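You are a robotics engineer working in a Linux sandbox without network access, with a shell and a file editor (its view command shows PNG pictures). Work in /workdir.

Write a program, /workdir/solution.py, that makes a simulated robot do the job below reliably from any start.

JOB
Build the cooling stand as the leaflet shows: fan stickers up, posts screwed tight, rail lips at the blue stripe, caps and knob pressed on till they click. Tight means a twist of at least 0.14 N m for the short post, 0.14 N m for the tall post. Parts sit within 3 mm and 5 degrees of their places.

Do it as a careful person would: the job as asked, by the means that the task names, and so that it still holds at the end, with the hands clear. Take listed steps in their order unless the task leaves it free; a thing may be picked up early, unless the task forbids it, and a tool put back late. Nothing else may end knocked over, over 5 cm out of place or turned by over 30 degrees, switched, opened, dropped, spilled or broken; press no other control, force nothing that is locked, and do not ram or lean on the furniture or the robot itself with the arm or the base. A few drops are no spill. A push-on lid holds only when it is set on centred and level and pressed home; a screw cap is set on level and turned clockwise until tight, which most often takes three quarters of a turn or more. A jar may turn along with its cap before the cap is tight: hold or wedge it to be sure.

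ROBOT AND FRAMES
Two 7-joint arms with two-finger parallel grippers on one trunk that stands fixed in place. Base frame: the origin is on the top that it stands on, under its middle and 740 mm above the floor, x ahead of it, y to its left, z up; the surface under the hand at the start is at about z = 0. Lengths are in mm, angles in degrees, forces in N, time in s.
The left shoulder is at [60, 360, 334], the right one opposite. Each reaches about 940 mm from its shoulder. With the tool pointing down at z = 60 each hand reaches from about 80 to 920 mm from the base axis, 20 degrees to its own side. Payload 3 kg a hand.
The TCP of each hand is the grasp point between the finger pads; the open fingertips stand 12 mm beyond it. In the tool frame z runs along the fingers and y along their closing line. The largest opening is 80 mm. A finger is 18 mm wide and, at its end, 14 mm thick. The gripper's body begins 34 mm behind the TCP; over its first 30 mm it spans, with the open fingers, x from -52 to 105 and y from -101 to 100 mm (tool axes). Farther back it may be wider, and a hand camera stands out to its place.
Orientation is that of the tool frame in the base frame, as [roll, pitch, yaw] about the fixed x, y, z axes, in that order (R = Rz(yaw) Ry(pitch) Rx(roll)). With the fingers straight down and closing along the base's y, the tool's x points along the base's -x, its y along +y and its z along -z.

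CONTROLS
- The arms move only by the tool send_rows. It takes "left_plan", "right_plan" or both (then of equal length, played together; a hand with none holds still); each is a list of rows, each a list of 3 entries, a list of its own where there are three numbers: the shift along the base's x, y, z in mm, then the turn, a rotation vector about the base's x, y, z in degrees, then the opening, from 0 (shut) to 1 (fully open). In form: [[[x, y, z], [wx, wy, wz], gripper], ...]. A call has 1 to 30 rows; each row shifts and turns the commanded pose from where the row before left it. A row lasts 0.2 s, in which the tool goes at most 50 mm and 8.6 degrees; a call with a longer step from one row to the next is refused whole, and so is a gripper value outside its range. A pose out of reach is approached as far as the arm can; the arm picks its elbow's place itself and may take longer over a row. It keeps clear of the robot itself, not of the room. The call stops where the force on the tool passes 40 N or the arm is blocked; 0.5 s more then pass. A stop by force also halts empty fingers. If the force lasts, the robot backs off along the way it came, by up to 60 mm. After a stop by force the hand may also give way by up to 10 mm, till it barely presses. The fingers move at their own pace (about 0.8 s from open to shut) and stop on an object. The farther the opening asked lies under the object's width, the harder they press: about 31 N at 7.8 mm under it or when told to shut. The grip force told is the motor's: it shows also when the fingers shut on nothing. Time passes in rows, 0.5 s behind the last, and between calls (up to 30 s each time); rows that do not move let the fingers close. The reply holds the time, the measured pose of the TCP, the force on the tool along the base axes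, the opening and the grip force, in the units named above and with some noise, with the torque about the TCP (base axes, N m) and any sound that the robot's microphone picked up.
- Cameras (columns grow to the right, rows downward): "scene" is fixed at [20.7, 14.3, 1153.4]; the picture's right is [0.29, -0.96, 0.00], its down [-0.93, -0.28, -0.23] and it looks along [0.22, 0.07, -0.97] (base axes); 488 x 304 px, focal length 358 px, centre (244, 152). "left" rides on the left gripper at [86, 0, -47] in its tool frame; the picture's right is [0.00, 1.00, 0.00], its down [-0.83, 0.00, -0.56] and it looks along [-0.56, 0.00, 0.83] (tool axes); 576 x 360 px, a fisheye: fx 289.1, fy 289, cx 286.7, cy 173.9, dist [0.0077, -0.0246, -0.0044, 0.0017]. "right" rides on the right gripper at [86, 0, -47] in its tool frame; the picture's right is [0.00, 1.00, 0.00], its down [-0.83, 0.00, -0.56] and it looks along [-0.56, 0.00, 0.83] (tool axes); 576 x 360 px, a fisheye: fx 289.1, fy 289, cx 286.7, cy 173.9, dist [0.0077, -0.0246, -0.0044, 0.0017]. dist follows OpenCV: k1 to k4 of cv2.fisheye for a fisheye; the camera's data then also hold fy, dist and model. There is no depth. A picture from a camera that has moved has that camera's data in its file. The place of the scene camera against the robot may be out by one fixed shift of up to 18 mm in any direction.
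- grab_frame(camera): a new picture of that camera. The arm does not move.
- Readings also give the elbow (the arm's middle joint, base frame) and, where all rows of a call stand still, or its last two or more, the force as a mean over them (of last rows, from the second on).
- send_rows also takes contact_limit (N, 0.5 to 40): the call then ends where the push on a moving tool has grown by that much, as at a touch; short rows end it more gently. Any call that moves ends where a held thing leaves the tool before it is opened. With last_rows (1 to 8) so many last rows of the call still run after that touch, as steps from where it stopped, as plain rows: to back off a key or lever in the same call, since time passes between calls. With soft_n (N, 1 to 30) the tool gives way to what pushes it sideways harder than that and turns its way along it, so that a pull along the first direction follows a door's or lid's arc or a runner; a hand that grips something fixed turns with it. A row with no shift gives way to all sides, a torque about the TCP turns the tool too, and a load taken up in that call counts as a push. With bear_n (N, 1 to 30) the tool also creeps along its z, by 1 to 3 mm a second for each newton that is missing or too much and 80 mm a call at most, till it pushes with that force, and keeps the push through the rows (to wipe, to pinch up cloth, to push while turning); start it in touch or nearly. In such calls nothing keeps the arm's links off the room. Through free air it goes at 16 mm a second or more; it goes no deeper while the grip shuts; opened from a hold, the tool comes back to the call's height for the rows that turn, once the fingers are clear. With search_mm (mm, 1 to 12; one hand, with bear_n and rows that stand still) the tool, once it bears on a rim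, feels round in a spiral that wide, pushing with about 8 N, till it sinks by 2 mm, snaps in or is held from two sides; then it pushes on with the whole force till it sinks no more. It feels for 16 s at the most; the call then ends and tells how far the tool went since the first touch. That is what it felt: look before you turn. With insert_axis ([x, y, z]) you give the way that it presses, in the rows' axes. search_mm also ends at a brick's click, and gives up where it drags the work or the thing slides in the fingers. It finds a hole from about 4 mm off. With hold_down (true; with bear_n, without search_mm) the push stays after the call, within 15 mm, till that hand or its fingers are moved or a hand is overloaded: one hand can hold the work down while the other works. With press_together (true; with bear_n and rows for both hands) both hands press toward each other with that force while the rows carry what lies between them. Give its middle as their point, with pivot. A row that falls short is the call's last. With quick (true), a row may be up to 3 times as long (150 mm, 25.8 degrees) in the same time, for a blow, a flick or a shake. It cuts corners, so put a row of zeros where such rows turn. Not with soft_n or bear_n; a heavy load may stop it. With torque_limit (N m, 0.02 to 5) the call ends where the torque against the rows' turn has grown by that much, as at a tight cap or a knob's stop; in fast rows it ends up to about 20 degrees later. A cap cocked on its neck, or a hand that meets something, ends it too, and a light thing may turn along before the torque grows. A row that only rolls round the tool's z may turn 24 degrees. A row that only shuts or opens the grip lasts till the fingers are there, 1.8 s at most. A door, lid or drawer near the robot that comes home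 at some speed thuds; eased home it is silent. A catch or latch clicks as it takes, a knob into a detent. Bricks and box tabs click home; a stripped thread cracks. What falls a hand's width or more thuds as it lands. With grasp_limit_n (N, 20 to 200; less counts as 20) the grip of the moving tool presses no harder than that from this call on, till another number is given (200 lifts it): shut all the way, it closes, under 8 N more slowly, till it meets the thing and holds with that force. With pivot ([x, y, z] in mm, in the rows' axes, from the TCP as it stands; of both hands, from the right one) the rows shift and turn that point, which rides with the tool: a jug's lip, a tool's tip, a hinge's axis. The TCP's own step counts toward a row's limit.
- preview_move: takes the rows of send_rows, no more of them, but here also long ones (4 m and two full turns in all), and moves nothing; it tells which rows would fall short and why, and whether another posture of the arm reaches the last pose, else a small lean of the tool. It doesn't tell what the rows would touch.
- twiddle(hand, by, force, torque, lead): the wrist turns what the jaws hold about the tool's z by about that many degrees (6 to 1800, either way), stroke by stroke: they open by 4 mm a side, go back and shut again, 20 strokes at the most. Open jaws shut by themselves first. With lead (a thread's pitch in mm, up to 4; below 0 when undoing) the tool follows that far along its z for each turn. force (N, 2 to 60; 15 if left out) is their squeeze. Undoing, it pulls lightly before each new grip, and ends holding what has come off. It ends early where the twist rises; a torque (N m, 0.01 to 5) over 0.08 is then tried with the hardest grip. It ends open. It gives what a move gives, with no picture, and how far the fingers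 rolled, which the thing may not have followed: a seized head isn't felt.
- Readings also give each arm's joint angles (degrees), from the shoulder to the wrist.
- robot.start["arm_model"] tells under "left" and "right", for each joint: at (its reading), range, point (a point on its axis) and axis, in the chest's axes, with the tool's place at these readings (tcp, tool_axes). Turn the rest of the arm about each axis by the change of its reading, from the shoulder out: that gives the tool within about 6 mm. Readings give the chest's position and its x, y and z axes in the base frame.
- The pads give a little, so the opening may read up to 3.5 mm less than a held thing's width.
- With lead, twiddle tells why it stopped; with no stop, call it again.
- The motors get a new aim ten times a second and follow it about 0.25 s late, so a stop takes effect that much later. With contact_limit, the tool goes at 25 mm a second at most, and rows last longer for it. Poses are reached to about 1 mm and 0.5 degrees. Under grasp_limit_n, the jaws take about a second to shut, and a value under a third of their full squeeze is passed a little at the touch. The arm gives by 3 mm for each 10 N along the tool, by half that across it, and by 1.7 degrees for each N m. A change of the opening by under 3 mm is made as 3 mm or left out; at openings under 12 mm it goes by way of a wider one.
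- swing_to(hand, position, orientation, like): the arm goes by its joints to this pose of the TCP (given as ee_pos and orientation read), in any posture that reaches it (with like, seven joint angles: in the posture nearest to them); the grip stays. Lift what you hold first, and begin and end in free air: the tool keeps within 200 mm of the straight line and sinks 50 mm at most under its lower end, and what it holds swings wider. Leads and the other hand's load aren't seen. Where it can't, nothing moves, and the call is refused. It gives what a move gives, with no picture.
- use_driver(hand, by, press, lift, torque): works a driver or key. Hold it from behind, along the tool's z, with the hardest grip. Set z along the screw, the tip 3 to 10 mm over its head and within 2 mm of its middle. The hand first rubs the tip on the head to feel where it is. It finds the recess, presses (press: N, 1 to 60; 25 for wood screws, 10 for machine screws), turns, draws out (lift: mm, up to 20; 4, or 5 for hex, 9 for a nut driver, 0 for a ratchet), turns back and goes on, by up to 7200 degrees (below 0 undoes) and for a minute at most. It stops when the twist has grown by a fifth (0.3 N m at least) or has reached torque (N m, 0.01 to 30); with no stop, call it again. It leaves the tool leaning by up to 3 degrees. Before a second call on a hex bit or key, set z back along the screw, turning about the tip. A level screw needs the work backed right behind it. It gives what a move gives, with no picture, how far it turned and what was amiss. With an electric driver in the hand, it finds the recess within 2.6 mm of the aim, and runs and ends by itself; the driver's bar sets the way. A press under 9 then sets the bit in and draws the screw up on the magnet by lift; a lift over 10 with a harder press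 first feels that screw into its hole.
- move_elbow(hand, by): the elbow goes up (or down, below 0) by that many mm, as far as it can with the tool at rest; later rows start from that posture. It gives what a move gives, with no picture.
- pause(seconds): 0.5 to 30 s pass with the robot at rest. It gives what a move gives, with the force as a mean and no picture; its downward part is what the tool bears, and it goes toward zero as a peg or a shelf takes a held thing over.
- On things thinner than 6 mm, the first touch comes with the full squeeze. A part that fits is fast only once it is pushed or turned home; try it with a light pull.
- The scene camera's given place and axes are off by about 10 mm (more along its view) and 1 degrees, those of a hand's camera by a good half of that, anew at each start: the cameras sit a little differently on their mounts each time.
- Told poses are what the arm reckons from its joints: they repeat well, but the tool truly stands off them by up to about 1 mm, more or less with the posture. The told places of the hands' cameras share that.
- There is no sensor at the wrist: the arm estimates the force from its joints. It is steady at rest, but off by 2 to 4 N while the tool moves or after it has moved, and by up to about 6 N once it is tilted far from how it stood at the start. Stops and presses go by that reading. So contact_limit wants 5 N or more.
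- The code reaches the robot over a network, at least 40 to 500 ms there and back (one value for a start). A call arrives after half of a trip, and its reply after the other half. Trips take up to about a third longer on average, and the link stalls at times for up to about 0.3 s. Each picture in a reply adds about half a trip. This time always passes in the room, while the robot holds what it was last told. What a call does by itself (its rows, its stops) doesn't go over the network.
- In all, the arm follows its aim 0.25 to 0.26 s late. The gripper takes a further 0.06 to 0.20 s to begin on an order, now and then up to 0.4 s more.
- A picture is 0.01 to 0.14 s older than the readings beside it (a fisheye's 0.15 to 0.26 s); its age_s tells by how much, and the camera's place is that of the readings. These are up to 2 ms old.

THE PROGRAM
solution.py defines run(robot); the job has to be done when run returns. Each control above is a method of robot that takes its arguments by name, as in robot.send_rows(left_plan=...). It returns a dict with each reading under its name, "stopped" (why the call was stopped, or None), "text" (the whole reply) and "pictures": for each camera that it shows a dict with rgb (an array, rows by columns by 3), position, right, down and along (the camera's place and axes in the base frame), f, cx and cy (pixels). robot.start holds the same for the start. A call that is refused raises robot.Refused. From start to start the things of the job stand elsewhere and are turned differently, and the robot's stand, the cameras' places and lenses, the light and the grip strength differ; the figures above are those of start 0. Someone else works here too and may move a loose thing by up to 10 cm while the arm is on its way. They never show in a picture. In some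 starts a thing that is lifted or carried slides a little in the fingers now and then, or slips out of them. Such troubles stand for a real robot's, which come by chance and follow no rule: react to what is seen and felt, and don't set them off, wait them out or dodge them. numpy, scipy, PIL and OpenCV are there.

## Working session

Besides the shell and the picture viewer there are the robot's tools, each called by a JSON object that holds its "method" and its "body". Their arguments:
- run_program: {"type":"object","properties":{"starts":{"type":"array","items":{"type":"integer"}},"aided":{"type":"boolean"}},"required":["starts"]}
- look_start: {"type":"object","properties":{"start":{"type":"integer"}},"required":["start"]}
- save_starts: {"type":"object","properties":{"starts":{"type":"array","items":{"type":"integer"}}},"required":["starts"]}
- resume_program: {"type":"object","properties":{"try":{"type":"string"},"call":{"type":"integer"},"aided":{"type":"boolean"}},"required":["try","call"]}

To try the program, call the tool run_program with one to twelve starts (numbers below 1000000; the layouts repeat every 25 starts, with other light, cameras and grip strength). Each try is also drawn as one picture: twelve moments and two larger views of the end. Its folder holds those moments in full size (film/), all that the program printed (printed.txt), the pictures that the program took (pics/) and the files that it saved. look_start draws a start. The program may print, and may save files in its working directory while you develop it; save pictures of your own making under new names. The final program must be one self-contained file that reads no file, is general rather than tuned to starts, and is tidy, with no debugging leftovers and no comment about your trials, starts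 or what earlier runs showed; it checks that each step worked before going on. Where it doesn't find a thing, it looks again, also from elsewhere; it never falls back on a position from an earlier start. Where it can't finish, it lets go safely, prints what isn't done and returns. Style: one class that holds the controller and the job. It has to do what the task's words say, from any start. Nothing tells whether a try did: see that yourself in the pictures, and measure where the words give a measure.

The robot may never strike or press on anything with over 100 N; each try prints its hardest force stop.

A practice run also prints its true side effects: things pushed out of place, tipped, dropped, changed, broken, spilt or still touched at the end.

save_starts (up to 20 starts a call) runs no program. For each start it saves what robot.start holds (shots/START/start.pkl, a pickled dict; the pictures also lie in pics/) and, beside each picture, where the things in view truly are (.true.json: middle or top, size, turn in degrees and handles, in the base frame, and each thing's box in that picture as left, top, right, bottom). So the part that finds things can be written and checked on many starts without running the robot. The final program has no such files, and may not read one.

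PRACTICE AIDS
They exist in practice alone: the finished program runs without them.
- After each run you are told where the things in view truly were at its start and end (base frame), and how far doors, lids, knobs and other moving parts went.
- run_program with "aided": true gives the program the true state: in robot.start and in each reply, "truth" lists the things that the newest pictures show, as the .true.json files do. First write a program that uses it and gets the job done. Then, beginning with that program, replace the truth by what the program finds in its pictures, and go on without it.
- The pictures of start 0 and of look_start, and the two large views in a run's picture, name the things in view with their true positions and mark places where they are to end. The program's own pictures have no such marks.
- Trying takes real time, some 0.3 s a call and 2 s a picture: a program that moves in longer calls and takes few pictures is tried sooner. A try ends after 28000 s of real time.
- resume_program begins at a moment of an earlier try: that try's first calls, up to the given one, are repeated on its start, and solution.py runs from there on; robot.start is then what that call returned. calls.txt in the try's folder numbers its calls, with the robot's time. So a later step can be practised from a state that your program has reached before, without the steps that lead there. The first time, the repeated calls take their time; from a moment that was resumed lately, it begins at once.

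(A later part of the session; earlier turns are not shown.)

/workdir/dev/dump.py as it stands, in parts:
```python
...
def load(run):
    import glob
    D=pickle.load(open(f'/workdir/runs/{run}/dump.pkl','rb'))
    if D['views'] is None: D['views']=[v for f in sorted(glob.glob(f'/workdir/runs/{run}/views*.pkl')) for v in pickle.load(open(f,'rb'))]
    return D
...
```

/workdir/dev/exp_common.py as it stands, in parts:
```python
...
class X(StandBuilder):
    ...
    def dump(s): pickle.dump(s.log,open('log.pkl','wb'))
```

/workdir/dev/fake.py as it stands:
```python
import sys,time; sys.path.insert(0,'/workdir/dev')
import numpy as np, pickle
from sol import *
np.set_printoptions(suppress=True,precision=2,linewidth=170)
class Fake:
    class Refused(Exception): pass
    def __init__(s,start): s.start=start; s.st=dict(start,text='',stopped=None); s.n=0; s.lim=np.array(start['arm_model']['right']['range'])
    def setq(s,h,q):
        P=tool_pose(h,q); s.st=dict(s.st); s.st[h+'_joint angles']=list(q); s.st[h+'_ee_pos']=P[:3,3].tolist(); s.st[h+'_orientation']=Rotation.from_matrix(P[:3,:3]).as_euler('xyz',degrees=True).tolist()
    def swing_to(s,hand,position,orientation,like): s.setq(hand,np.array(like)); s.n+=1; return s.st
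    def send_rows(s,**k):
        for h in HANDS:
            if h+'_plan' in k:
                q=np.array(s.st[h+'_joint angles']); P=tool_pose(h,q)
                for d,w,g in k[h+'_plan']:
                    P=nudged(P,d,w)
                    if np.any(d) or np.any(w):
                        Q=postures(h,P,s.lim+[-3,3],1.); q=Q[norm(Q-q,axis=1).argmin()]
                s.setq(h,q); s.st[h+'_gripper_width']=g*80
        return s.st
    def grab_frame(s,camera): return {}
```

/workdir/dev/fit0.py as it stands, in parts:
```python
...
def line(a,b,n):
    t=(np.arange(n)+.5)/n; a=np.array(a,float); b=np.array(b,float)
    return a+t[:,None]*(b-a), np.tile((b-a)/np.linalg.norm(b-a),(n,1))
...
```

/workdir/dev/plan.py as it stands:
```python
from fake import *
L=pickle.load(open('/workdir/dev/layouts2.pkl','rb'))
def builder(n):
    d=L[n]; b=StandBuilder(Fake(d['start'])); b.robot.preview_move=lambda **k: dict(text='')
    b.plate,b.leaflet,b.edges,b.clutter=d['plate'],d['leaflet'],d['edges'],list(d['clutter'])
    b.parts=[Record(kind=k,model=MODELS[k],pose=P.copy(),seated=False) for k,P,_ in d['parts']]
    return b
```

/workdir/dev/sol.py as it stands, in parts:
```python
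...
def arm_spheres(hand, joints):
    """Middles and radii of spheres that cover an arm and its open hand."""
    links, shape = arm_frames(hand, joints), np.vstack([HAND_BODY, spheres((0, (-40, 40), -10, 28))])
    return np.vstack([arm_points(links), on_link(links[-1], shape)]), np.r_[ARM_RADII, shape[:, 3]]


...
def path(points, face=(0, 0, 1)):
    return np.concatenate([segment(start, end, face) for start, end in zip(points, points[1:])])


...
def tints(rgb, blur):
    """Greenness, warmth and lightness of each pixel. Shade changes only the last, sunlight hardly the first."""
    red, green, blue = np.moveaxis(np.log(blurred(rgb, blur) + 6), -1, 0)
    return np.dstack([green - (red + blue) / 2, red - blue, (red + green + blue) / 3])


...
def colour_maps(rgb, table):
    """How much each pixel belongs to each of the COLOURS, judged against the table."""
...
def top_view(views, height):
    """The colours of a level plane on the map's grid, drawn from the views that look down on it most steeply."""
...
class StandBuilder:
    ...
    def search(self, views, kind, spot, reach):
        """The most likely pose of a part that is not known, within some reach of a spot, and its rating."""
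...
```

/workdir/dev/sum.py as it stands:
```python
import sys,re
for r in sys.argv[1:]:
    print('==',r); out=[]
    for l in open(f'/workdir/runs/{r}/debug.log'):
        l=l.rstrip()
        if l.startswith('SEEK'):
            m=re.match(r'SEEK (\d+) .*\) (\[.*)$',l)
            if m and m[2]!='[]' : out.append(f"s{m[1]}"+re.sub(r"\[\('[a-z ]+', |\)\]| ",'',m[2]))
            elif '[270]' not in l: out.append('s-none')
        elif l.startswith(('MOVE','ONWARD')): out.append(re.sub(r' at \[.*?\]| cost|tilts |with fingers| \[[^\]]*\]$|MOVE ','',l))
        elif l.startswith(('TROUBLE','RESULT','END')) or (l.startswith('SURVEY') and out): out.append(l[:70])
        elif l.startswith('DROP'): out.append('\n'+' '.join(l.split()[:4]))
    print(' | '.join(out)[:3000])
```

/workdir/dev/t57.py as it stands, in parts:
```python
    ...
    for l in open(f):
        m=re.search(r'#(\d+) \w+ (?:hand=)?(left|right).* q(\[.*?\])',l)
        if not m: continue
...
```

```bash
cd /workdir && python dev/sum.py 030_start13 | cut -c1-220 | head -70; cat dev/state.py; cat dev/mk.sh
```

```text
== 030_start13

DROP plain rail table | s2[577,-243,7],'up' | #122 plain rail r 2 (0, 0) seat | TROUBLE #122 v26 (ready) | RESULT plain rail table ready 47 calls | 
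DROP lipped rail table | s4[204,-282,12],[-0.0,1.0,0.0] | #176 PUSH lipped rail by [22. 28. 10.] l 4 tilt -30 height 14  | s5[209,-275,12],[-0.0,1.0,0.0] | #204 PUSH lipped rail by [22. 28. 10.] l 3 tilt -15 height 14  |
DROP plain rail table | s16[575,-245,7],'up' | #510 plain rail r 2 (0, 0) seat | TROUBLE #510 v95 (ready) | RESULT plain rail table ready 47 calls | #510 PUSH lipped rail by [22. 29. 10.] l 1 tilt -0 height 14  | s17[234
import sys,pickle,time; sys.path.insert(0,'/workdir/dev')
from sol import *
from fake import Fake
np.set_printoptions(suppress=True,precision=1,linewidth=190)
def builder(run,i):
    D=pickle.load(open(f'/workdir/runs/{run}/dump.pkl','rb')); S=D['seeks'][i]['found']
    b=StandBuilder(Fake(D['start'])); b.robot.preview_move=lambda **k: dict(text='')
    b.plate,b.leaflet,b.edges=S['plate'],S['leaflet'],S['edges']; b.clutter=list(S['clutter'])
    b.parts=[Record(kind=k,model=MODELS[k],pose=P,seated=st) for k,P,st in S['parts']]
    for seat,j in zip(b.seats,S['seats']):
        if j is not None: seat.part=b.parts[j]; seat.end=inv(b.plate)@seat.part.pose
    return b
def tell(m):
    if not m: return str(m)
    if m.push: return f"push {m.push.part.kind} {m.hand[0]}{m.cost:.0f} by {m.push.shift.round()} h{m.push.behind[2,3]:.0f} with {m.part.kind}"
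    return f"{m.part.kind} {middle(m.part.model,m.part.pose).round()} {m.hand[0]}{m.cost:.0f} {m.tilts} "+('seat' if m.rest is None else f'table {m.rest[:3,3].round()}')
#!/bin/bash
cd /workdir; cat src/*.py "$@" > solution.py; cat src/*.py > dev/sol.py; python3 -m py_compile solution.py
```

```bash
cd /workdir && cat > dev/t60.py <<'E'
import sys,re; sys.path.insert(0,'dev')
from sol import *
np.set_printoptions(suppress=True,precision=0,linewidth=190)
for l in open('runs/030_start13/debug.log'):
    if 'leant' in l and 'blocked' in l:
        q=np.array(eval(re.search(r' q(\[.*?\])',l).group(1)),float)
        p,r=arm_spheres('right',q); i=(p[:,0]+r).argmax()
        print(l[:8],q,'max x',(p[:,0]+r).max().round(),p[i],r[i],i, l[l.find('the right wrist'):][:220].strip())
E
python dev/t60.py; ls runs/030_start13 runs/030_start13/film
```

```text
  #77 sw [  0.  29.   5. 101.  16.  79.  24.] max x 774.0 [ 724. -325.  374.] 50.0 22 the right wrist leant on something, up to 31 N | stopped (right hand): the arm was blocked (hand on something outside); the commanded pose is now the measured one
  #79 sw [17. 28. -2. 96. -4. 88. -9.] max x 764.0 [ 714. -178.  411.] 50.0 22 the right wrist leant on something, up to 52 N | stopped (right hand): the arm was blocked (hand on something outside); the commanded pose is now the measured one
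  #95 sw [  6.  21.  -2. 101.  18.  87.  29.] max x 762.0 [ 712. -324.  453.] 50.0 22 the right wrist leant on something, up to 49 N | stopped (right hand): the arm was blocked (hand on something outside); the commanded pose is now the measured one
  #97 sw [15. 25.  1. 92. -6. 96. -9.] max x 764.0 [ 714. -172.  466.] 50.0 22 the right wrist leant on something, up to 60 N | stopped (right hand): the arm was blocked (hand on something outside); the commanded pose is now the measured one
  #101 s [  1.  25.   4. 103.  15.  82.  26.] max x 763.0 [ 713. -321.  399.] 50.0 22 the right wrist leant on something, up to 50 N | stopped (right hand): the arm was blocked (hand on something outside); the commanded pose is now the measured one
  #103 s [17. 28. -2. 96. -5. 88. -9.] max x 764.0 [ 714. -177.  411.] 50.0 22 the right wrist leant on something, up to 175 N | stopped (right hand): the arm was blocked (hand on something outside); the commanded pose is now the measured one
  #119 s [ 7. 23. -3. 97. 18. 87. 31.] max x 775.0 [ 725. -320.  462.] 50.0 22 the right wrist leant on something, up to 80 N | stopped (right hand): the arm was blocked (hand on something outside); the commanded pose is now the measured one
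  #121 s [ 15.  27.   1.  88.  -6.  97. -10.] max x 776.0 [ 726. -169.  474.] 50.0 22 the right wrist leant on something, up to 109 N | stopped (right hand): the arm was blocked (hand on something outside); the commanded pose is now the measured one
  #467 s [17. 28. -2. 96. -4. 87. -8.] max x 764.0 [ 714. -178.  413.] 50.0 22 the right wrist leant on something, up to 192 N | stopped (right hand): the arm was blocked (hand on something outside); the commanded pose is now the measured one
  #483 s [  6.  22.  -2. 101.  17.  86.  30.] max x 764.0 [ 714. -323.  443.] 50.0 22 the right wrist leant on something, up to 29 N | stopped (right hand): the arm was blocked; the commanded pose is now the measured one
  #485 s [16. 25.  0. 92. -5. 95. -9.] max x 764.0 [ 714. -170.  468.] 50.0 22 the right wrist leant on something, up to 52 N | stopped (right hand): the arm was blocked (hand on something outside); the commanded pose is now the measured one
  #489 s [  0.  25.   5. 103.  15.  81.  26.] max x 764.0 [ 714. -323.  401.] 50.0 22 the right wrist leant on something, up to 63 N | stopped (right hand): the arm was blocked (hand on something outside); the commanded pose is now the measured one
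  #491 s [ 17.  31.  -2.  93.  -4.  89. -10.] max x 775.0 [ 725. -174.  398.] 50.0 22 the right wrist leant on something, up to 76 N | stopped (right hand): the arm was blocked (hand on something outside); the commanded pose is now the measured one
  #507 s [ 7. 23. -3. 97. 18. 88. 30.] max x 775.0 [ 725. -320.  461.] 50.0 22 the right wrist leant on something, up to 41 N | stopped (right hand): the arm was blocked (hand on something outside); the commanded pose is now the measured one
  #509 s [ 16.  27.   0.  89.  -6.  97. -11.] max x 774.0 [ 724. -167.  465.] 50.0 22 the right wrist leant on something, up to 127 N | stopped (right hand): the arm was blocked (hand on something outside); the commanded pose is now the measured one
runs/030_start13:
calls.txt
debug.log
dump.pkl
film
film.png
pics
printed.txt
solution.py
views0.pkl
views1.pkl
views2.pkl

runs/030_start13/film:
00_0s.png
01_58s.png
02_128s.png
03_244s.png
04_395s.png
05_637s.png
06_878s.png
07_1164s.png
08_1432s.png
09_1774s.png
10_2208s.png
11_2623s.png
```

```bash
cd /workdir && cat src/c_pictures.py | head -110; ls shots/13 shots/13/pics
```

```text
# ---------------------------------------------------------------------------------------------------- pictures

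MAP_CORNER, MAP_SIZE, MAP_STEP = np.array([-80.0, -900.0]), (420, 900), 2.0
SURVEY = {'left': ((220, 540), (450, 500), (450, 150), (220, 100)),
          'right': ((450, -80), (450, -430), (220, -430), (220, -80))}
SURVEY_SHIFTS = ((0, 0), (-60, 60), (40, -70), (-60, -70), (40, 60))
LEAST_EDGES = -480, 480                             # the table reaches at least this far to each side
COLOURS = ('green', 'grey', 'black', 'red', 'orange', 'blue')


def viewpoint(target, yaw, tilt, away):
    """The tool pose from which the hand's camera looks at a target from some way off."""
    pose = tool_frame(target, yaw, tilt)
    return pose @ frame(-np.array([86, 0, -47]) - away * np.array([-0.56, 0, 0.83]))


def project(view, local):
    """Pixels of points that are given in the fisheye camera's own frame."""
    radius = np.hypot(local[..., 0], local[..., 1]) + 1e-9
    angle = np.arctan2(radius, local[..., 2])
    bent = angle * np.polyval([*view.dist[::-1], 1], angle * angle) / radius
    return local[..., :2] * bent[..., None] * view.focal + view.centre


def in_picture(view, pixels, border=4):
    size = np.array(view.rgb.shape[1::-1])
    return ((pixels > border) & (pixels < size - border)).all(-1) & (norm(pixels - view.centre, axis=-1) < 290 - border)


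def in_sight(view, points, blockers=()):
    """The pixels of points in the base frame, and which of them the camera sees."""
    pixels = project(view, carry(inv(view.camera), points))
    seen = in_picture(view, pixels)
    seen[seen] = ~hidden(view.blockers + list(blockers), view.camera[:3, 3], points[seen], 1.0)
    return pixels, seen


def sample(image, pixels, how=cv2.INTER_LINEAR):
    spots = pixels.reshape(len(pixels), -1, 2).astype(np.float32)
    return cv2.remap(image, spots, None, how).reshape(pixels.shape[:-1] + image.shape[2:])


def blurred(image, width):
    return cv2.GaussianBlur(image, (0, 0), width)


def ramp(values, zero, one):
    return np.clip((values - zero) / (one - zero), 0, 1)


def tints(rgb, blur):
    """Greenness, warmth and lightness of each pixel. Shade changes only the last, sunlight hardly the first."""
    red, green, blue = np.moveaxis(np.log(blurred(rgb, blur) + 6), -1, 0)
    return np.dstack([green - (red + blue) / 2, red - blue, (red + green + blue) / 3])


def table_tint(view):
    """The tints of the table in a picture that shows mostly table."""
    pixels, seen = in_sight(view, np.array(list(itertools.product(range(0, 700, 12), range(-540, 560, 12), [0.0]))))
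    values = sample(tints(view.rgb, 2), pixels[seen])
    return np.median(values[values[:, 0] > np.percentile(values[:, 0], 45)], axis=0)


def colour_maps(rgb, table):
    """How much each pixel belongs to each of the COLOURS, judged against the table."""
    greenness, warmth, light = np.moveaxis(tints(rgb, 0.9) - table.astype(np.float32), -1, 0)
    plain = ramp(warmth, -0.55, -0.3) * ramp(warmth, 0.75, 0.45)
    green = plain * ramp(greenness, -0.065, -0.03)
    weight = (blurred(green, 1.5) > 0.8) + np.float32(1e-3)
    shade = light - blurred(light * weight, 15) / blurred(weight, 15)
    neutral, dark = plain * ramp(greenness, -0.32, -0.22), ramp(shade, -0.25, -0.55)
    black = neutral * np.maximum(dark * (1 - green), ramp(shade, -0.7, -1.0))
    return dict(green=np.maximum(green - black, 0), grey=neutral * (1 - green) * (1 - dark), black=black,
                red=ramp(greenness, -0.2, -0.34) * ramp(warmth, 0.15, 0.4), blue=ramp(warmth, -0.3, -0.65),
                orange=ramp(greenness, -0.28, -0.16) * ramp(warmth, 0.7, 1.0))


def top_view(views, height):
    """The colours of a level plane on the map's grid, drawn from the views that look down on it most steeply."""
    grid = np.full(MAP_SIZE + (3,), float(height))
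    grid[..., :2] = MAP_CORNER + MAP_STEP * np.moveaxis(np.indices(MAP_SIZE), 0, -1)
    total, colours = np.full(MAP_SIZE, 1e-6, np.float32), dict.fromkeys(COLOURS, 0)
    for view in views:
        coarse = grid[1::3, 1::3].reshape(-1, 3)
        ray = view.camera[:3, 3] - coarse
        weight = in_sight(view, coarse)[1] * ramp(ray[:, 2] / norm(ray, axis=1), 0.4, 1) ** 4 * 400 / norm(ray, axis=1)
        weight = cv2.erode(weight.reshape(MAP_SIZE[0] // 3, -1).astype(np.float32), None)
        weight, pixels = cv2.resize(weight, MAP_SIZE[::-1]), project(view, carry(inv(view.camera), grid))
        total += weight
        colours = {name: colours[name] + weight * sample(view.colours[name], pixels) for name in COLOURS}
    return {name: colours[name] / (total + 1e-3) for name in COLOURS}


def cover(solids, grown=0, corner=MAP_CORNER, size=MAP_SIZE):
    """A map of the ground that the solids cover."""
    mask = np.ones(size, np.uint8)
    for solid in solids:
        cells = (corners(solid)[:, :2] - corner) / MAP_STEP
        cv2.fillConvexPoly(mask, cv2.convexHull(np.int32(16 * cells[:, ::-1])), 0, shift=4)
    return (cv2.distanceTransform(mask, cv2.DIST_L2, 3) * MAP_STEP <= grown).astype(np.float32)


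def stencil(solids, pose, grown=0):
    """The same as a small map round the origin."""
    half = int(max(np.abs(corners(solid)[:, :2]).max() for solid in placed(solids, pose)) / MAP_STEP) + 14
    return cover(placed(solids, pose), grown, -half * MAP_STEP, (2 * half + 1,) * 2)


def mean_under(colour, mask):
    return cv2.filter2D(colour, -1, mask / mask.sum(), borderType=cv2.BORDER_CONSTANT)
shots/13:
pics
start.pkl

shots/13/pics:
000_left.json
000_left.png
000_left.true.json
000_right.json
000_right.png
000_right.true.json
000_scene.json
000_scene.png
000_scene.true.json
```

View /workdir/runs/030_start13/film/04_395s.png

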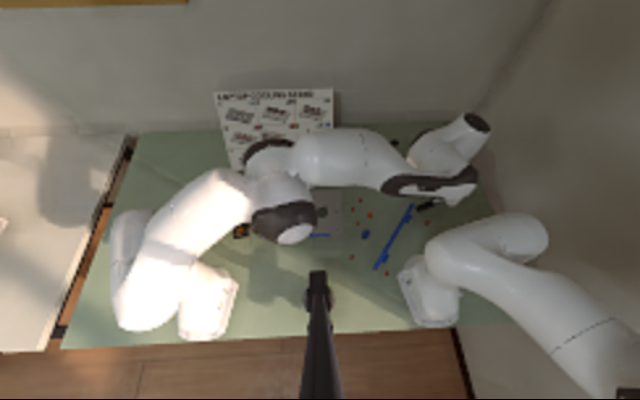

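```bash
cd /workdir && cat > dev/t61.py <<'E'
import sys,pickle; sys.path.insert(0,'dev')
from sol import *
tiles=[]
for n in range(25):
    S=pickle.load(open(f'shots/{n}/start.pkl','rb')); p=S['pictures']['scene']
    xs=np.arange(900,-150,-3.); ys=np.arange(1000,-1000,-3.)
    G=np.stack([*np.meshgrid(xs,ys,indexing='ij'),np.zeros((len(xs),len(ys)))],-1)-p['position']
    u=G@p['right']/(G@p['along'])*p['f']+p['cx']; v=G@p['down']/(G@p['along'])*p['f']+p['cy']
    im=cv2.remap(p['rgb'],u.astype(np.float32),v.astype(np.float32),cv2.INTER_LINEAR)
    t=tints(im.astype(np.float32),1)[...,0]
    ref=np.percentile(t[80:280,150:520],70)
    g=(t>ref-0.04)
    prof=g[:,150:520].mean(1); far=xs[np.flatnonzero(prof>0.25)[0]]; near=xs[np.flatnonzero(prof>0.25)[-1]]
    prof=g[70:290].mean(0); l=ys[np.flatnonzero(prof>0.25)[0]]; r=ys[np.flatnonzero(prof>0.25)[-1]]
    print(n,far,near,l,r)
    for x in (760,):
        cv2.line(im,(0,int((900-x)/3)),(60,int((900-x)/3)),(255,0,0),1); cv2.line(im,(600,int((900-x)/3)),(666,int((900-x)/3)),(255,0,0),1)
    tiles.append(cv2.resize(im,None,fx=.58,fy=.58,interpolation=cv2.INTER_AREA))
cv2.imwrite('m.png',np.vstack([np.hstack(tiles[i:i+5]) for i in range(0,25,5)])[...,::-1])
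E
python dev/t61.py
```

```text
0 639.0 -87.0 718.0 -512.0
1 651.0 -87.0 553.0 -674.0
2 795.0 -96.0 985.0 -539.0
3 663.0 -84.0 700.0 -578.0
4 645.0 -93.0 862.0 -395.0
5 759.0 -84.0 772.0 -680.0
6 648.0 -78.0 544.0 -656.0
7 615.0 -123.0 643.0 -539.0
8 675.0 -72.0 622.0 -677.0
9 756.0 -90.0 814.0 -653.0
10 750.0 -99.0 586.0 -665.0
11 795.0 -75.0 595.0 -848.0
12 765.0 -105.0 772.0 -692.0
13 753.0 -108.0 790.0 -689.0
14 759.0 -93.0 838.0 -605.0
15 588.0 -69.0 484.0 -710.0
16 795.0 -87.0 739.0 -770.0
17 672.0 -93.0 556.0 -791.0
18 606.0 -63.0 505.0 -668.0
19 636.0 -111.0 550.0 -641.0
20 807.0 -57.0 583.0 -677.0
21 747.0 -93.0 643.0 -761.0
22 774.0 -96.0 733.0 -581.0
23 750.0 -93.0 712.0 -611.0
24 777.0 -66.0 634.0 -614.0
```

View /workdir/m.png

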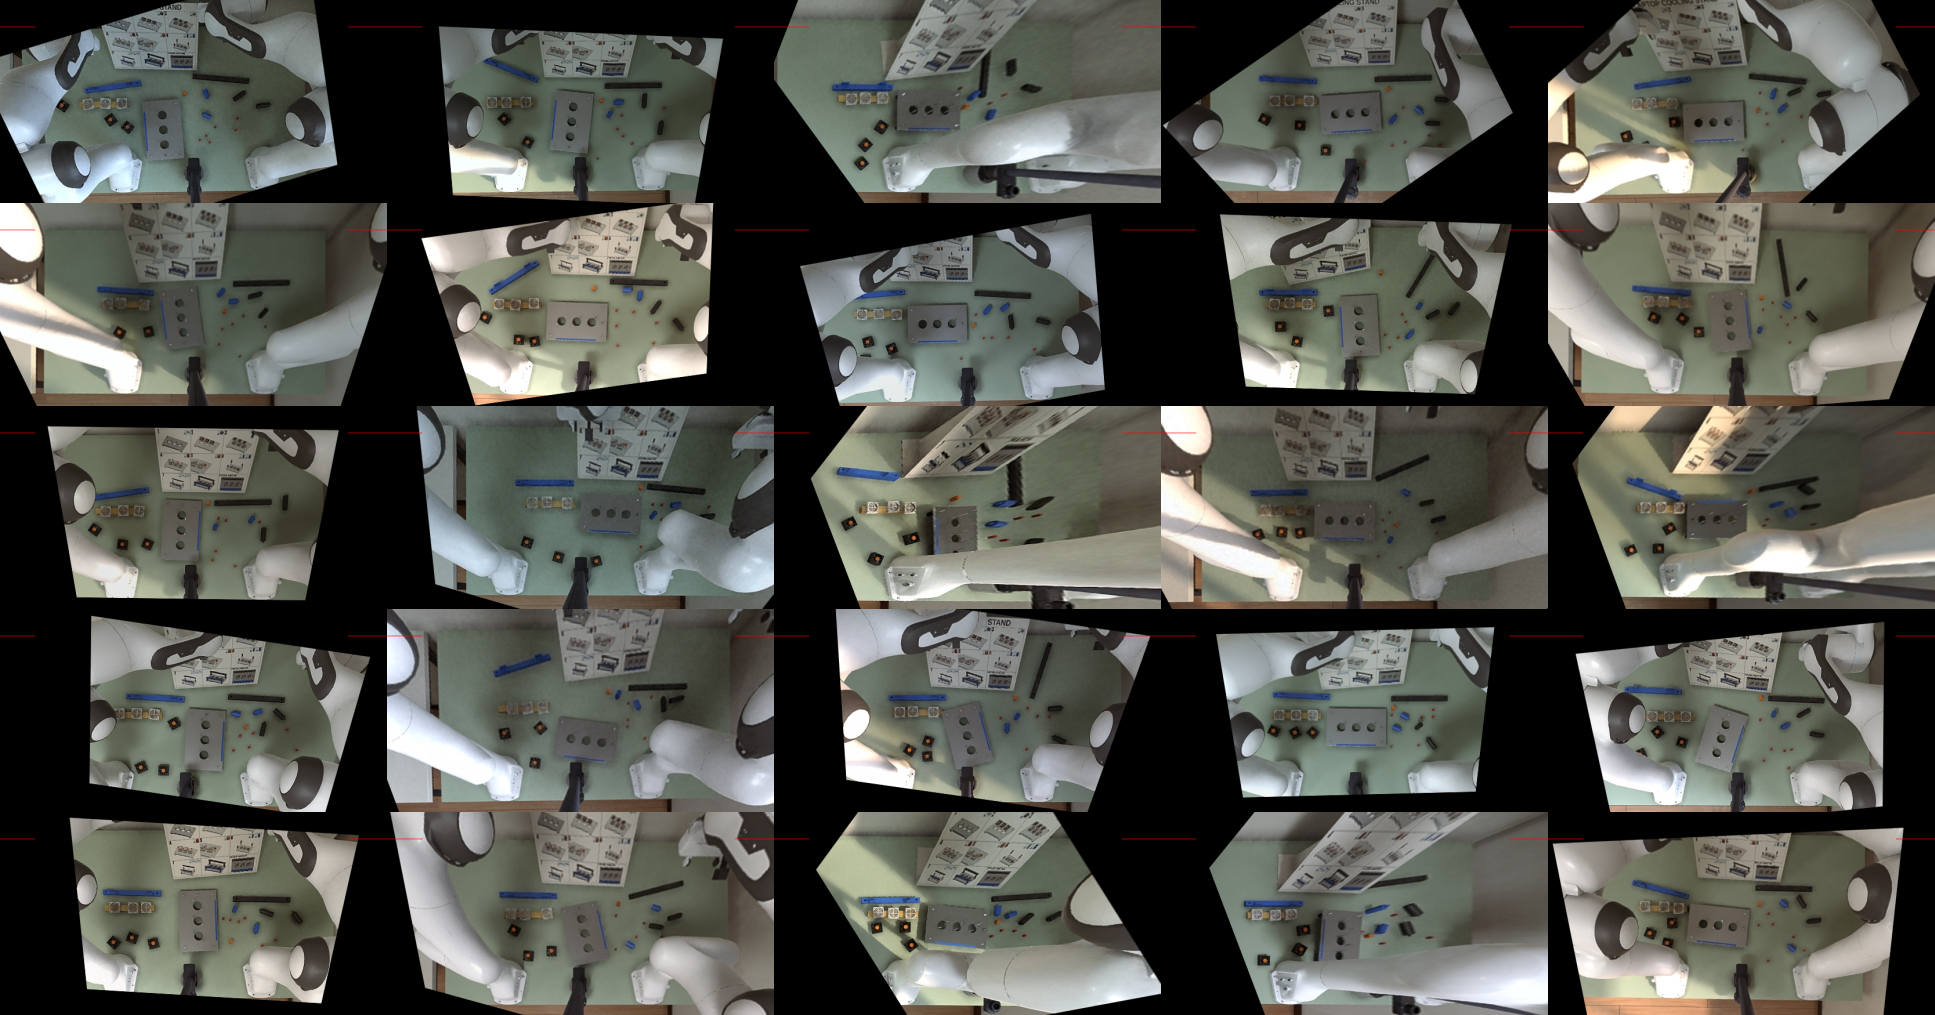

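```bash
cd /workdir && cat dev/dump.py | head -30; ls runs | tr '\n' ' '; cat > dev/t62.py <<'E'
import sys,pickle,glob,os; sys.path.insert(0,'dev')
import sol
from sol import *
sol.MAP_SIZE=(480,900)
tiles=[]
for run in sorted(glob.glob('runs/02[78]_*')+glob.glob('runs/030_*')):
    if not os.path.exists(run+'/views0.pkl'): continue
    D=pickle.load(open(run+'/dump.pkl','rb')); V=pickle.load(open(run+'/views0.pkl','rb'))[:D['seeks'][0]['last']]
    views=[]
    for d in V:
        v=Record(**d); v.rgb=cv2.imdecode(d['rgb'],1).astype(np.float32); v.camera=v.told@D['mount'][v.hand]; v.colours=colour_maps(v.rgb,v.tint); views.append(v)
    g=sol.top_view(views,0)['green']
    prof=(g>0.5).sum(1); print(run,-80+2*np.flatnonzero(prof>30)[-1],-80+2*np.flatnonzero(prof>100)[-1],D['seeks'][0]['found']['edges'])
    tiles.append(cv2.resize((255*g[::-1,::-1]).clip(0,255).astype(np.uint8),None,fx=.4,fy=.4))
tiles+=[0*tiles[0]]*(-len(tiles)%4)
cv2.imwrite('m.png',np.vstack([np.hstack(tiles[i:i+4]) for i in range(0,len(tiles),4)]))
E
python dev/t62.py
```

```text
import sys,time; sys.path.insert(0,'/workdir/dev')
import numpy as np, pickle, cv2
from sol import *
from viz import grid
np.set_printoptions(suppress=True,precision=1,linewidth=190)
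def load(run):
    import glob
    D=pickle.load(open(f'/workdir/runs/{run}/dump.pkl','rb'))
    if D['views'] is None: D['views']=[v for f in sorted(glob.glob(f'/workdir/runs/{run}/views*.pkl')) for v in pickle.load(open(f,'rb'))]
    return D
def view(D,i,full=True):
    v=Record(**D['views'][i]); v.rgb=cv2.imdecode(v.rgb,1).astype(np.float32)
    v.tint=D['tint'][v.hand]
    if full: v.colours,v.gradients=colour_maps(v.rgb,D['tint'][v.hand]),gradients(v.rgb)
    return v
def overlay(v,items=(),scale=1,crop=None,gamma=.7,text=None):
    im=(255*(np.clip(v.rgb[:,:,::-1],0,255)/255)**gamma).astype(np.uint8)
    im=cv2.resize(im,None,fx=scale,fy=scale,interpolation=cv2.INTER_CUBIC)
    for m,P,bl in items:
        e=seen_edges(v,v.camera,m,P,bl)
        for p in project(v,carry(inv(v.camera)@P,e[:,0])): cv2.circle(im,tuple(np.round(((p+.5)*scale-.5)*4).astype(int)),2,(0,255,255),-1,shift=2)
    if crop: im=im[int(crop[1]*scale):int(crop[3]*scale),int(crop[0]*scale):int(crop[2]*scale)]
    im=im[::-1,::-1].copy(); cv2.putText(im,text or f'v{v.n}',(4,im.shape[0]-6),0,.5,(0,255,255),1); return im
def around(v,point,size,scale,items=(),text=None):
    c=project(v,carry(inv(v.camera),np.array(point,float))); x=int(np.clip(c[0]-size/2,0,576-size)); y=int(np.clip(c[1]-size/2,0,360-size))
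    return overlay(v,items,scale,(x,y,x+size,y+size),text=text)
if __name__=='__main__':
    # dump.py cols mode run:i,j run:k   mode: full | hand, + for overlays
    ims=[]; mode=sys.argv[2]
    for a in sys.argv[3:]:
004_start0 005_start0 006_start0 007_start0 008_start1 008_start11 008_start13 008_start14 008_start16 008_start22 008_start23 008_start4 009_start22 010_start22 011_start22 012_start22 013_start22 014_start22 015_start22 016_start1 017_start1 018_start1 018_start13 018_start22 019_start1 019_start13 019_start14 019_start15 019_start16 019_start17 019_start22 019_start23 019_start3 019_start4 019_start8 019_start9 020_start10 020_start12 020_start18 020_start2 020_start5 020_start7 021_start0 021_start11 021_start15 021_start19 021_start20 021_start21 021_start24 021_start3 021_start6 022_start11 022_start15 022_start20 023_start11 023_start20 024_start23 024_start24 024_start3 024_start8 025_start15 026_start1 026_start13 026_start14 026_start17 026_start22 026_start9 027_start28 027_start32 027_start36 027_start44 027_start45 027_start48 027_start49 028_start27 028_start33 028_start35 028_start40 028_start46 028_start73 028_start74 029_start73 030_start1 030_start13 030_start14 030_start17 030_start22 030_start9 runs/028_start27 756 756 (-540, np.float64(898.0))
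runs/028_start33 756 754 (np.float64(-728.0), np.float64(728.0))
runs/028_start35 756 754 (np.float64(-680.0), np.float64(778.0))
runs/028_start40 754 754 (np.float64(-778.0), np.float64(678.0))
runs/028_start46 756 754 (np.float64(-778.0), np.float64(678.0))
runs/028_start73 756 754 (np.float64(-580.0), np.float64(878.0))
runs/028_start74 754 754 (np.float64(-630.0), np.float64(826.0))
runs/030_start1 756 754 (np.float64(-678.0), np.float64(776.0))
runs/030_start13 756 756 (np.float64(-678.0), np.float64(776.0))
runs/030_start14 758 756 (np.float64(-580.0), np.float64(880.0))
runs/030_start17 756 756 (np.float64(-778.0), np.float64(678.0))
runs/030_start22 756 756 (np.float64(-630.0), np.float64(828.0))
runs/030_start9 756 754 (np.float64(-678.0), np.float64(778.0))
```

View /workdir/runs/030_start13/film.png

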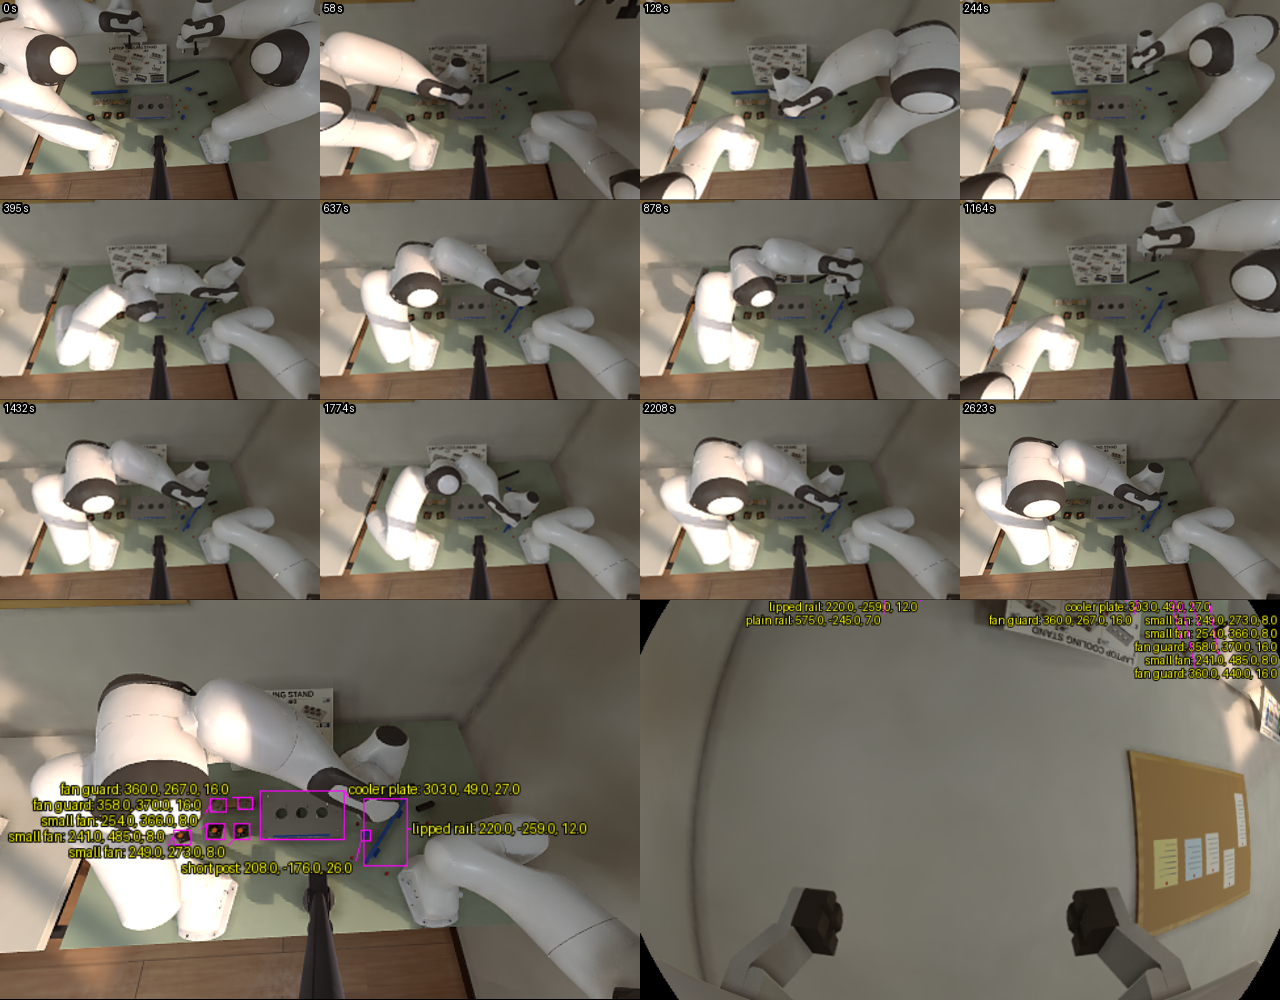

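```bash
cd /workdir && cp -r src dev/src_v4 && cat dev/ed.py && cat > dev/t63.py <<'E'
import sys,re; sys.path.insert(0,'dev')
from sol import *
np.set_printoptions(suppress=True,precision=0,linewidth=190)
for l in open('runs/028_start27/debug.log'):
    if 'leant' in l:
        q=np.array(eval(re.search(r' q(\[.*?\])',l).group(1)),float)
        p,r=arm_spheres('right',q); i=(p[:,1]-r).argmin()
        print(l[:40],q,'min y',(p[:,1]-r).min().round(),p[i],r[i],i, l[l.find(' the right'):][:120].strip())
E
python dev/t63.py; python dev/sum.py 030_start1 | cut -c1-260; grep -n "def altered" -A8 src/*.py; cat dev/t16.py dev/sum.py
```

```text
import glob
def F(f): return f if '/' in f else sorted(glob.glob(f'/workdir/src/{f}*.py'))[0]
def sub(f,a,b,n=1):
    f=F(f); s=open(f).read(); assert s.count(a)>=1,(f,a); open(f,'w').write(s.replace(a,b,n))
def cut(f,a,b,new):
    f=F(f); s=open(f).read(); i=s.index(a); j=s.index(b,i) if b else len(s); open(f,'w').write(s[:i]+new+s[j:])
  #1091 swing_to hand=right positi=[535, [ 40. -26. -23. 120. -51.  45. -45.] min y -542.0 [  46. -486.  641.] 56.0 11 the right forearm leant on something, up to 69 N | stopped (right hand): the arm was blocked (forearm on something outs
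== 030_start1

DROP lipped rail table | s2[529,346,7],'up' | #113 lipped rail l 6 (0, 0) seat | TROUBLE #113 v28 (ready) | RESULT lipped rail table ready 33 calls | 
DROP lipped rail table | s4[527,346,7],'up' | #157 lipped rail l 6 (0, 0) seat | TROUBLE #157 v39 (ready) | RESULT lipped rail table ready 32 calls | 
DROP lipped rail table | s6[527,347,7],'up' | #201 lipped rail l 6 (0, 0) seat | TROUBLE #201 v50 (ready) | RESULT lipped rail table ready 32 calls | TROUBLE #206 v51 the lipped rail is no longer where it was | s8[618,385,7],'up' | #235 lipped rail l 6 (0, 0) 
src/c_pictures.py:125:def altered(pose, x, pivot=None):
src/c_pictures.py-126-    """The pose moved by three shifts and three turns, along the axes of a pivot frame or else of its own."""
src/c_pictures.py-127-    pivot = pose if pivot is None else pivot
src/c_pictures.py-128-    return pivot @ nudged(np.eye(4), x[:3], x[3:6]) @ inv(pivot) @ pose
src/c_pictures.py-129-
src/c_pictures.py-130-
src/c_pictures.py-131-def seen_edges(view, camera, model, pose, blockers):
src/c_pictures.py-132-    """The model's edge samples that the camera sees as outline or marks."""
src/c_pictures.py-133-    edges, eye = model.edges, carry(inv(pose), camera[:3, 3])
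from plan import *
for n in map(int,sys.argv[1:]) if len(sys.argv)>1 else range(25):
    b=builder(n); out=[]; t0=time.time()
    for seat in b.seats:
        c=[p for p in b.parts if p.kind==seat.kind and not p.seated]
        if not c: 
            b.parts.append(Record(kind=seat.kind,model=MODELS[seat.kind],pose=b.plate@seat.pose,seated=True)); out.append('-'); continue
        p=c[0]; o=seat.kind[0]+':'
        try:
          for k in range(6):
            m=b.next_move(seat)
            if m.push:
                q=m.push.part; r=None if q is m.part else m.part; h=m.hand; tool=(m.push.pose if r else q.pose)@m.grip
                o+=f"<push {q.kind} {m.push.shift[:2].round()} {r and r.kind} {h[0]}{m.cost:.0f}/{tilt_of(tool):.0f}>"
                if r: b.grip(h,34); b.travel(h,b.stance(h,r,r.pose,m.grip)[1],m.track); r.grasp=inv(m.grip); r.width=0; b.held[h]=r
                else: b.grip(h,80)
                try:
                    b.come_over(h,tool); b.glide(h,backed(nudged(tool,m.push.shift),60)); q.pose=nudged(q.pose,m.push.shift)
                    if r: b.come_over(h,r.pose@m.grip)
                finally: b.held[h]=None
                continue
            p=m.part; T=p.pose@m.grip; t=tilt_of(T)
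            o+=('~' if m.rest is not None and not any(np.allclose(m.grip,g) for g in grips(p.model,p.pose,*m.tilts)) else '')+('' if p.kind==seat.kind else f'[{p.kind}]')+f'{m.hand[0]}{m.cost:.0f}'+(f'/{t:.0f}' if abs(t)>1 else '')
            # routes
            h=m.hand; tr=b.stance(h,p,p.pose,m.grip)[1]; b.grip(h,span(p.model,m.grip)+10); b.travel(h,tr,m.track)
            p.grasp=inv(m.grip); p.width=0; b.held[h]=p; q0=b.joints(OTHER[h]); zs=[]; sw=b.robot.swing_to
            def rec(hand,position,orientation,like):
                if hand==h: zs.append(arm_frames(h,np.linspace(b.joints(h),like,7))[-1][0][:,2].max())
                return sw(hand,position,orientation,like)
            b.robot.swing_to=rec
            try:
                tool=b.plate@m.end@m.grip if m.rest is None else release_pose(m.rest,m.grip)@m.grip
                b.travel(h,b.reach(h,[backed(tool,seat.lift if m.rest is None else 60),tool])[1])
            finally: b.robot.swing_to=sw; b.held[h]=None
            o+=(f'^{max(zs):.0f}' if max(zs)>150 else '')+('P' if norm(q0-b.joints(OTHER[h]))>1 else '')
            if m.rest is None: break
            p.pose=settled(p.model,m.rest); o+='>'
        except Trouble as e: o+=f'!!{e} {p.pose[:2,3].round()}'; b.parts+=[q for q in c if not any(q is r for r in b.parts)]
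        p.pose=b.plate@seat.pose; p.seated=True; out.append(o)
    print(n,f'{time.time()-t0:.0f}s',' '.join(out),flush=True)
import sys,re
for r in sys.argv[1:]:
    print('==',r); out=[]
    for l in open(f'/workdir/runs/{r}/debug.log'):
        l=l.rstrip()
        if l.startswith('SEEK'):
            m=re.match(r'SEEK (\d+) .*\) (\[.*)$',l)
            if m and m[2]!='[]' : out.append(f"s{m[1]}"+re.sub(r"\[\('[a-z ]+', |\)\]| ",'',m[2]))
            elif '[270]' not in l: out.append('s-none')
        elif l.startswith(('MOVE','ONWARD')): out.append(re.sub(r' at \[.*?\]| cost|tilts |with fingers| \[[^\]]*\]$|MOVE ','',l))
        elif l.startswith(('TROUBLE','RESULT','END')) or (l.startswith('SURVEY') and out): out.append(l[:70])
        elif l.startswith('DROP'): out.append('\n'+' '.join(l.split()[:4]))
    print(' | '.join(out)[:3000])
```

```bash
cd /workdir
python - <<'E'
import pickle
L=pickle.load(open('/workdir/dev/layouts2.pkl','rb'))
print({n:tuple(int(e) for e in L[n]['edges']) for n in sorted(L)})
E
cat dev/plan.py dev/fake.py; sed -n 110,270p src/c_pictures.py
```

```text
{0: (-580, 878), 1: (-678, 776), 2: (-540, 898), 3: (-728, 728), 4: (-580, 878), 5: (-678, 778), 6: (-678, 778), 7: (-580, 876), 8: (-728, 726), 9: (-678, 778), 10: (-678, 778), 11: (-878, 578), 12: (-580, 878), 13: (-678, 776), 14: (-580, 880), 15: (-780, 678), 16: (-776, 678), 17: (-776, 678), 18: (-728, 728), 19: (-678, 778), 20: (-728, 728), 21: (-778, 678), 22: (-630, 828), 23: (-580, 878), 24: (-630, 826)}
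from fake import *
L=pickle.load(open('/workdir/dev/layouts2.pkl','rb'))
def builder(n):
    d=L[n]; b=StandBuilder(Fake(d['start'])); b.robot.preview_move=lambda **k: dict(text='')
    b.plate,b.leaflet,b.edges,b.clutter=d['plate'],d['leaflet'],d['edges'],list(d['clutter'])
    b.parts=[Record(kind=k,model=MODELS[k],pose=P.copy(),seated=False) for k,P,_ in d['parts']]
    return b
import sys,time; sys.path.insert(0,'/workdir/dev')
import numpy as np, pickle
from sol import *
np.set_printoptions(suppress=True,precision=2,linewidth=170)
class Fake:
    class Refused(Exception): pass
    def __init__(s,start): s.start=start; s.st=dict(start,text='',stopped=None); s.n=0; s.lim=np.array(start['arm_model']['right']['range'])
    def setq(s,h,q):
        P=tool_pose(h,q); s.st=dict(s.st); s.st[h+'_joint angles']=list(q); s.st[h+'_ee_pos']=P[:3,3].tolist(); s.st[h+'_orientation']=Rotation.from_matrix(P[:3,:3]).as_euler('xyz',degrees=True).tolist()
    def swing_to(s,hand,position,orientation,like): s.setq(hand,np.array(like)); s.n+=1; return s.st
    def send_rows(s,**k):
        for h in HANDS:
            if h+'_plan' in k:
                q=np.array(s.st[h+'_joint angles']); P=tool_pose(h,q)
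                for d,w,g in k[h+'_plan']:
                    P=nudged(P,d,w)
                    if np.any(d) or np.any(w):
                        Q=postures(h,P,s.lim+[-3,3],1.); q=Q[norm(Q-q,axis=1).argmin()]
                s.setq(h,q); s.st[h+'_gripper_width']=g*80
        return s.st
    def grab_frame(s,camera): return {}
    return cv2.filter2D(colour, -1, mask / mask.sum(), borderType=cv2.BORDER_CONSTANT)


def best_places(poses, match, count, apart):
    """The best few places for any of the poses, as (score, pose). match(pose) rates every cell of the map."""
    scores = np.array([match(pose) for pose in poses])
    best, places = scores.max(0), []
    for _ in range(count):
        cell = np.unravel_index(best.argmax(), MAP_SIZE)
        pose = nudged(poses[scores[(..., *cell)].argmax()], (*MAP_CORNER + MAP_STEP * np.array(cell), 0))
        places.append((float(best[cell]), pose))
        cv2.circle(best, (int(cell[1]), int(cell[0])), int(apart / MAP_STEP), -1, -1)
    return places


def altered(pose, x, pivot=None):
    """The pose moved by three shifts and three turns, along the axes of a pivot frame or else of its own."""
    pivot = pose if pivot is None else pivot
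    return pivot @ nudged(np.eye(4), x[:3], x[3:6]) @ inv(pivot) @ pose


def seen_edges(view, camera, model, pose, blockers):
    """The model's edge samples that the camera sees as outline or marks."""
    edges, eye = model.edges, carry(inv(pose), camera[:3, 3])
    facing = np.einsum('nkj,nj->nk', edges[:, 2:], eye - edges[:, 0]) > 0
    shown = facing[:, 0] != facing[:, 1]
    for i, solid in enumerate(model.solids):
        others = shown & (model.owner != i)
        shown[others] = ~hidden([solid], eye, edges[others, 0], 0.3)
    edges = edges[shown]
    edges = edges[in_picture(view, project(view, carry(inv(camera) @ pose, edges[:, 0])))]
    return edges[~hidden(view.blockers + list(blockers), camera[:3, 3], carry(pose, edges[:, 0]), 1.0)]


def edge_pixels(view, relative, edges):
    """Where the edge samples lie in the picture, and which way they run there."""
    pixels = project(view, carry(relative, edges[:, 0]))
    along = project(view, carry(relative, edges[:, 0] + 0.1 * edges[:, 1])) - pixels
    return pixels, along / (norm(along, axis=1, keepdims=True) + 1e-9)


def find_edges(view, relative, edges, reach):
    """Looks across each edge sample for a step in the picture. Gives its pixel, the way across, and if it was found."""
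    pixels, along = edge_pixels(view, relative, edges)
    across = along[:, ::-1] * [1, -1]
    steps = np.arange(-reach - 1.5, reach + 1.6, 0.5)
    spots = (pixels[:, None, None] + steps[:, None, None] * across[:, None, None]
             + np.array([-1.5, -0.5, 0.5, 1.5])[:, None] * along[:, None, None])
    strip = sample(view.rgb, spots, cv2.INTER_CUBIC).mean(2)
    slope, steps = norm(strip[:, 3:] - strip[:, :-3], axis=2), steps[:-3] + 0.75
    peaks = (slope[:, 1:-1] >= slope[:, :-2]) & (slope[:, 1:-1] >= slope[:, 2:])
    best = (slope[:, 1:-1] * peaks * np.exp(-0.5 * (steps[1:-1] / reach) ** 2)).argmax(1)
    rows = np.arange(len(edges))
    before, top, after = (slope[rows, best + k] for k in range(3))
    offset = steps[best + 1] + np.clip(0.25 * (before - after) / (before - 2 * top + after - 1e-9), -0.5, 0.5)
    return pixels + offset[:, None] * across, across, peaks[rows, best] & (top > 7)


def gradients(rgb):
    """The products xx, xy and yy of the picture's gradient, summed over its channels."""
    dx, dy = (cv2.Sobel(blurred(rgb, 0.7), -1, *order) / 8 for order in ((1, 0), (0, 1)))
    return np.dstack([(dx * dx).sum(2), (dx * dy).sum(2), (dy * dy).sum(2)])


def sharpness(products, along):
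    """From 0 to 1, how clear a step the gradient's products show across edges that run along given ways."""
    (xx, xy, yy), (u, v) = np.moveaxis(products, -1, 0), np.moveaxis(along, -1, 0)
    across, lengthwise = xx * v * v - 2 * xy * u * v + yy * u * u, xx * u * u + 2 * xy * u * v + yy * v * v
    strength = np.maximum(np.sqrt(np.abs(across)) - 0.7 * np.sqrt(np.abs(lengthwise)), 0)
    return strength / (strength + 3)


def vote(views, model, scene, spread, blockers):
    """Rough numbers for fit_edges, by trial: those that lay the model's edges on the sharpest steps."""
    x, chance = np.zeros(len(spread)), np.random.default_rng(0)
    for width in (1, 0.35, 0.12):
        moves = np.vstack([0 * x, chance.normal(0, width, (1500, len(x)))])
        votes = [np.zeros((1, len(moves)))]
        for view in views:
            camera, pose = scene(x, view)
            edges = seen_edges(view, camera, model, pose, blockers)
            edges = edges[::1 + len(edges) // 200]
            if not len(edges):
                continue
            pixels, along = edge_pixels(view, inv(camera) @ pose, edges)
            slopes = np.stack([100 * (project(view, carry(np.linalg.solve(*scene(x + step / 100, view)), edges[:, 0]))
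                                      - pixels) for step in np.diag(spread)], axis=1)
            blur = np.clip(0.15 * width * np.sqrt((slopes ** 2).sum((1, 2)).mean()), 0.3, 4)
            products = sample(blurred(view.gradients, blur), pixels[:, None] + moves @ slopes)
            votes.append(sharpness(products, along[:, None]))
        away = ((x / np.maximum(spread, 1e-9) + moves) ** 2).sum(1)
        x = x + moves[(np.vstack(votes).mean(0) - 0.003 * away).argmax()] * spread
    return x


def fit_edges(views, model, scene, spread, blockers=(), reaches=None):
    """Finds the numbers x for which the model's edges fall on those of the pictures.

    scene(x, view) gives the poses of the camera and of the model, and spread how far each number may be from zero.
    The fit starts from a vote, or else from zero with the given reaches in pixels.
    The result holds x, how unsure each number is, the share of the edges in view that matched, and their count.
    """
    def misses(values):
        return np.concatenate([((project(view, carry(np.linalg.solve(*scene(values, view)), points)) - pixels)
                                * across).sum(1) for view, points, pixels, across in matches])

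    spread = np.asarray(spread, float)
    free = np.diag(spread)[spread > 0]
    x = 0 * spread if reaches else vote(views, model, scene, spread, blockers)
    for reach in reaches or (3, 2, 2):
        matches, count = [], 0
        for view in views:
            camera, pose = scene(x, view)
            edges = seen_edges(view, camera, model, pose, blockers)
            if len(edges):
                pixels, across, found = find_edges(view, inv(camera) @ pose, edges, reach)
                matches.append((view, edges[found, 0], pixels[found], across[found]))
                count += len(edges)
        if not count:
            return Record(x=0 * x, doubt=spread, share=0.0, count=0)
        miss = misses(x)
        slopes = np.stack([(misses(x + 0.01 * step) - miss) / 0.01 for step in free], axis=1)
        here, move, scale = x[spread > 0] / spread[spread > 0], np.zeros(len(free)), max(reach / 4, 0.4)
        for softness in (3, 2, 1.5, 1, 1, 1):
            weights = 1 / (1 + ((miss + slopes @ move) / (softness * scale)) ** 2) / (3 * scale) ** 2
            certainty = slopes.T @ (slopes * weights[:, None]) + np.eye(len(free))
            move = -np.linalg.solve(certainty, slopes.T @ (weights * miss) + here)
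        x = x + move @ free
    return Record(x=x, doubt=np.sqrt(np.diag(inv(certainty))) @ free, share=(np.abs(misses(x)) < 1).sum() / count,
                  count=count)


def filled(views, model, pose, blockers=()):
    """The share of the model's body in view that shows its colours."""
    values = []
    for view in views:
        pixels, seen = in_sight(view, carry(pose, model.body), blockers)
        if seen.any():
            values.append(sum(sample(view.colours[name], pixels[seen]) for name in model.colours))
    return float(np.minimum(np.concatenate(values), 1).mean()) if values else 0.0


def planar(model, pose, doubt):
    """The spread for a part that has only been shifted and turned on what it lies on."""
    spin = 0 if model.round and abs(pose[2, 2]) > 0.9 else np.degrees(doubt / max(model.size.max() / 2, 15))
    return doubt, doubt, 0, 0, 0, spin


def fit_pose(views, model, pose, spread, pivot=None, blockers=()):
    """Fits a model near a pose; the spread is along the pivot's axes, by default those of the base at its middle."""
    pivot = frame(middle(model, pose)) if pivot is None else pivot
    fit = fit_edges(views, model, lambda x, view: (view.camera, altered(pose, x, pivot)), spread, blockers)
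    fit.pose = altered(pose, fit.x, pivot)
    fit.filled = filled(views, model, fit.pose, blockers)
    fit.score = fit.share * fit.filled
    return fit
```

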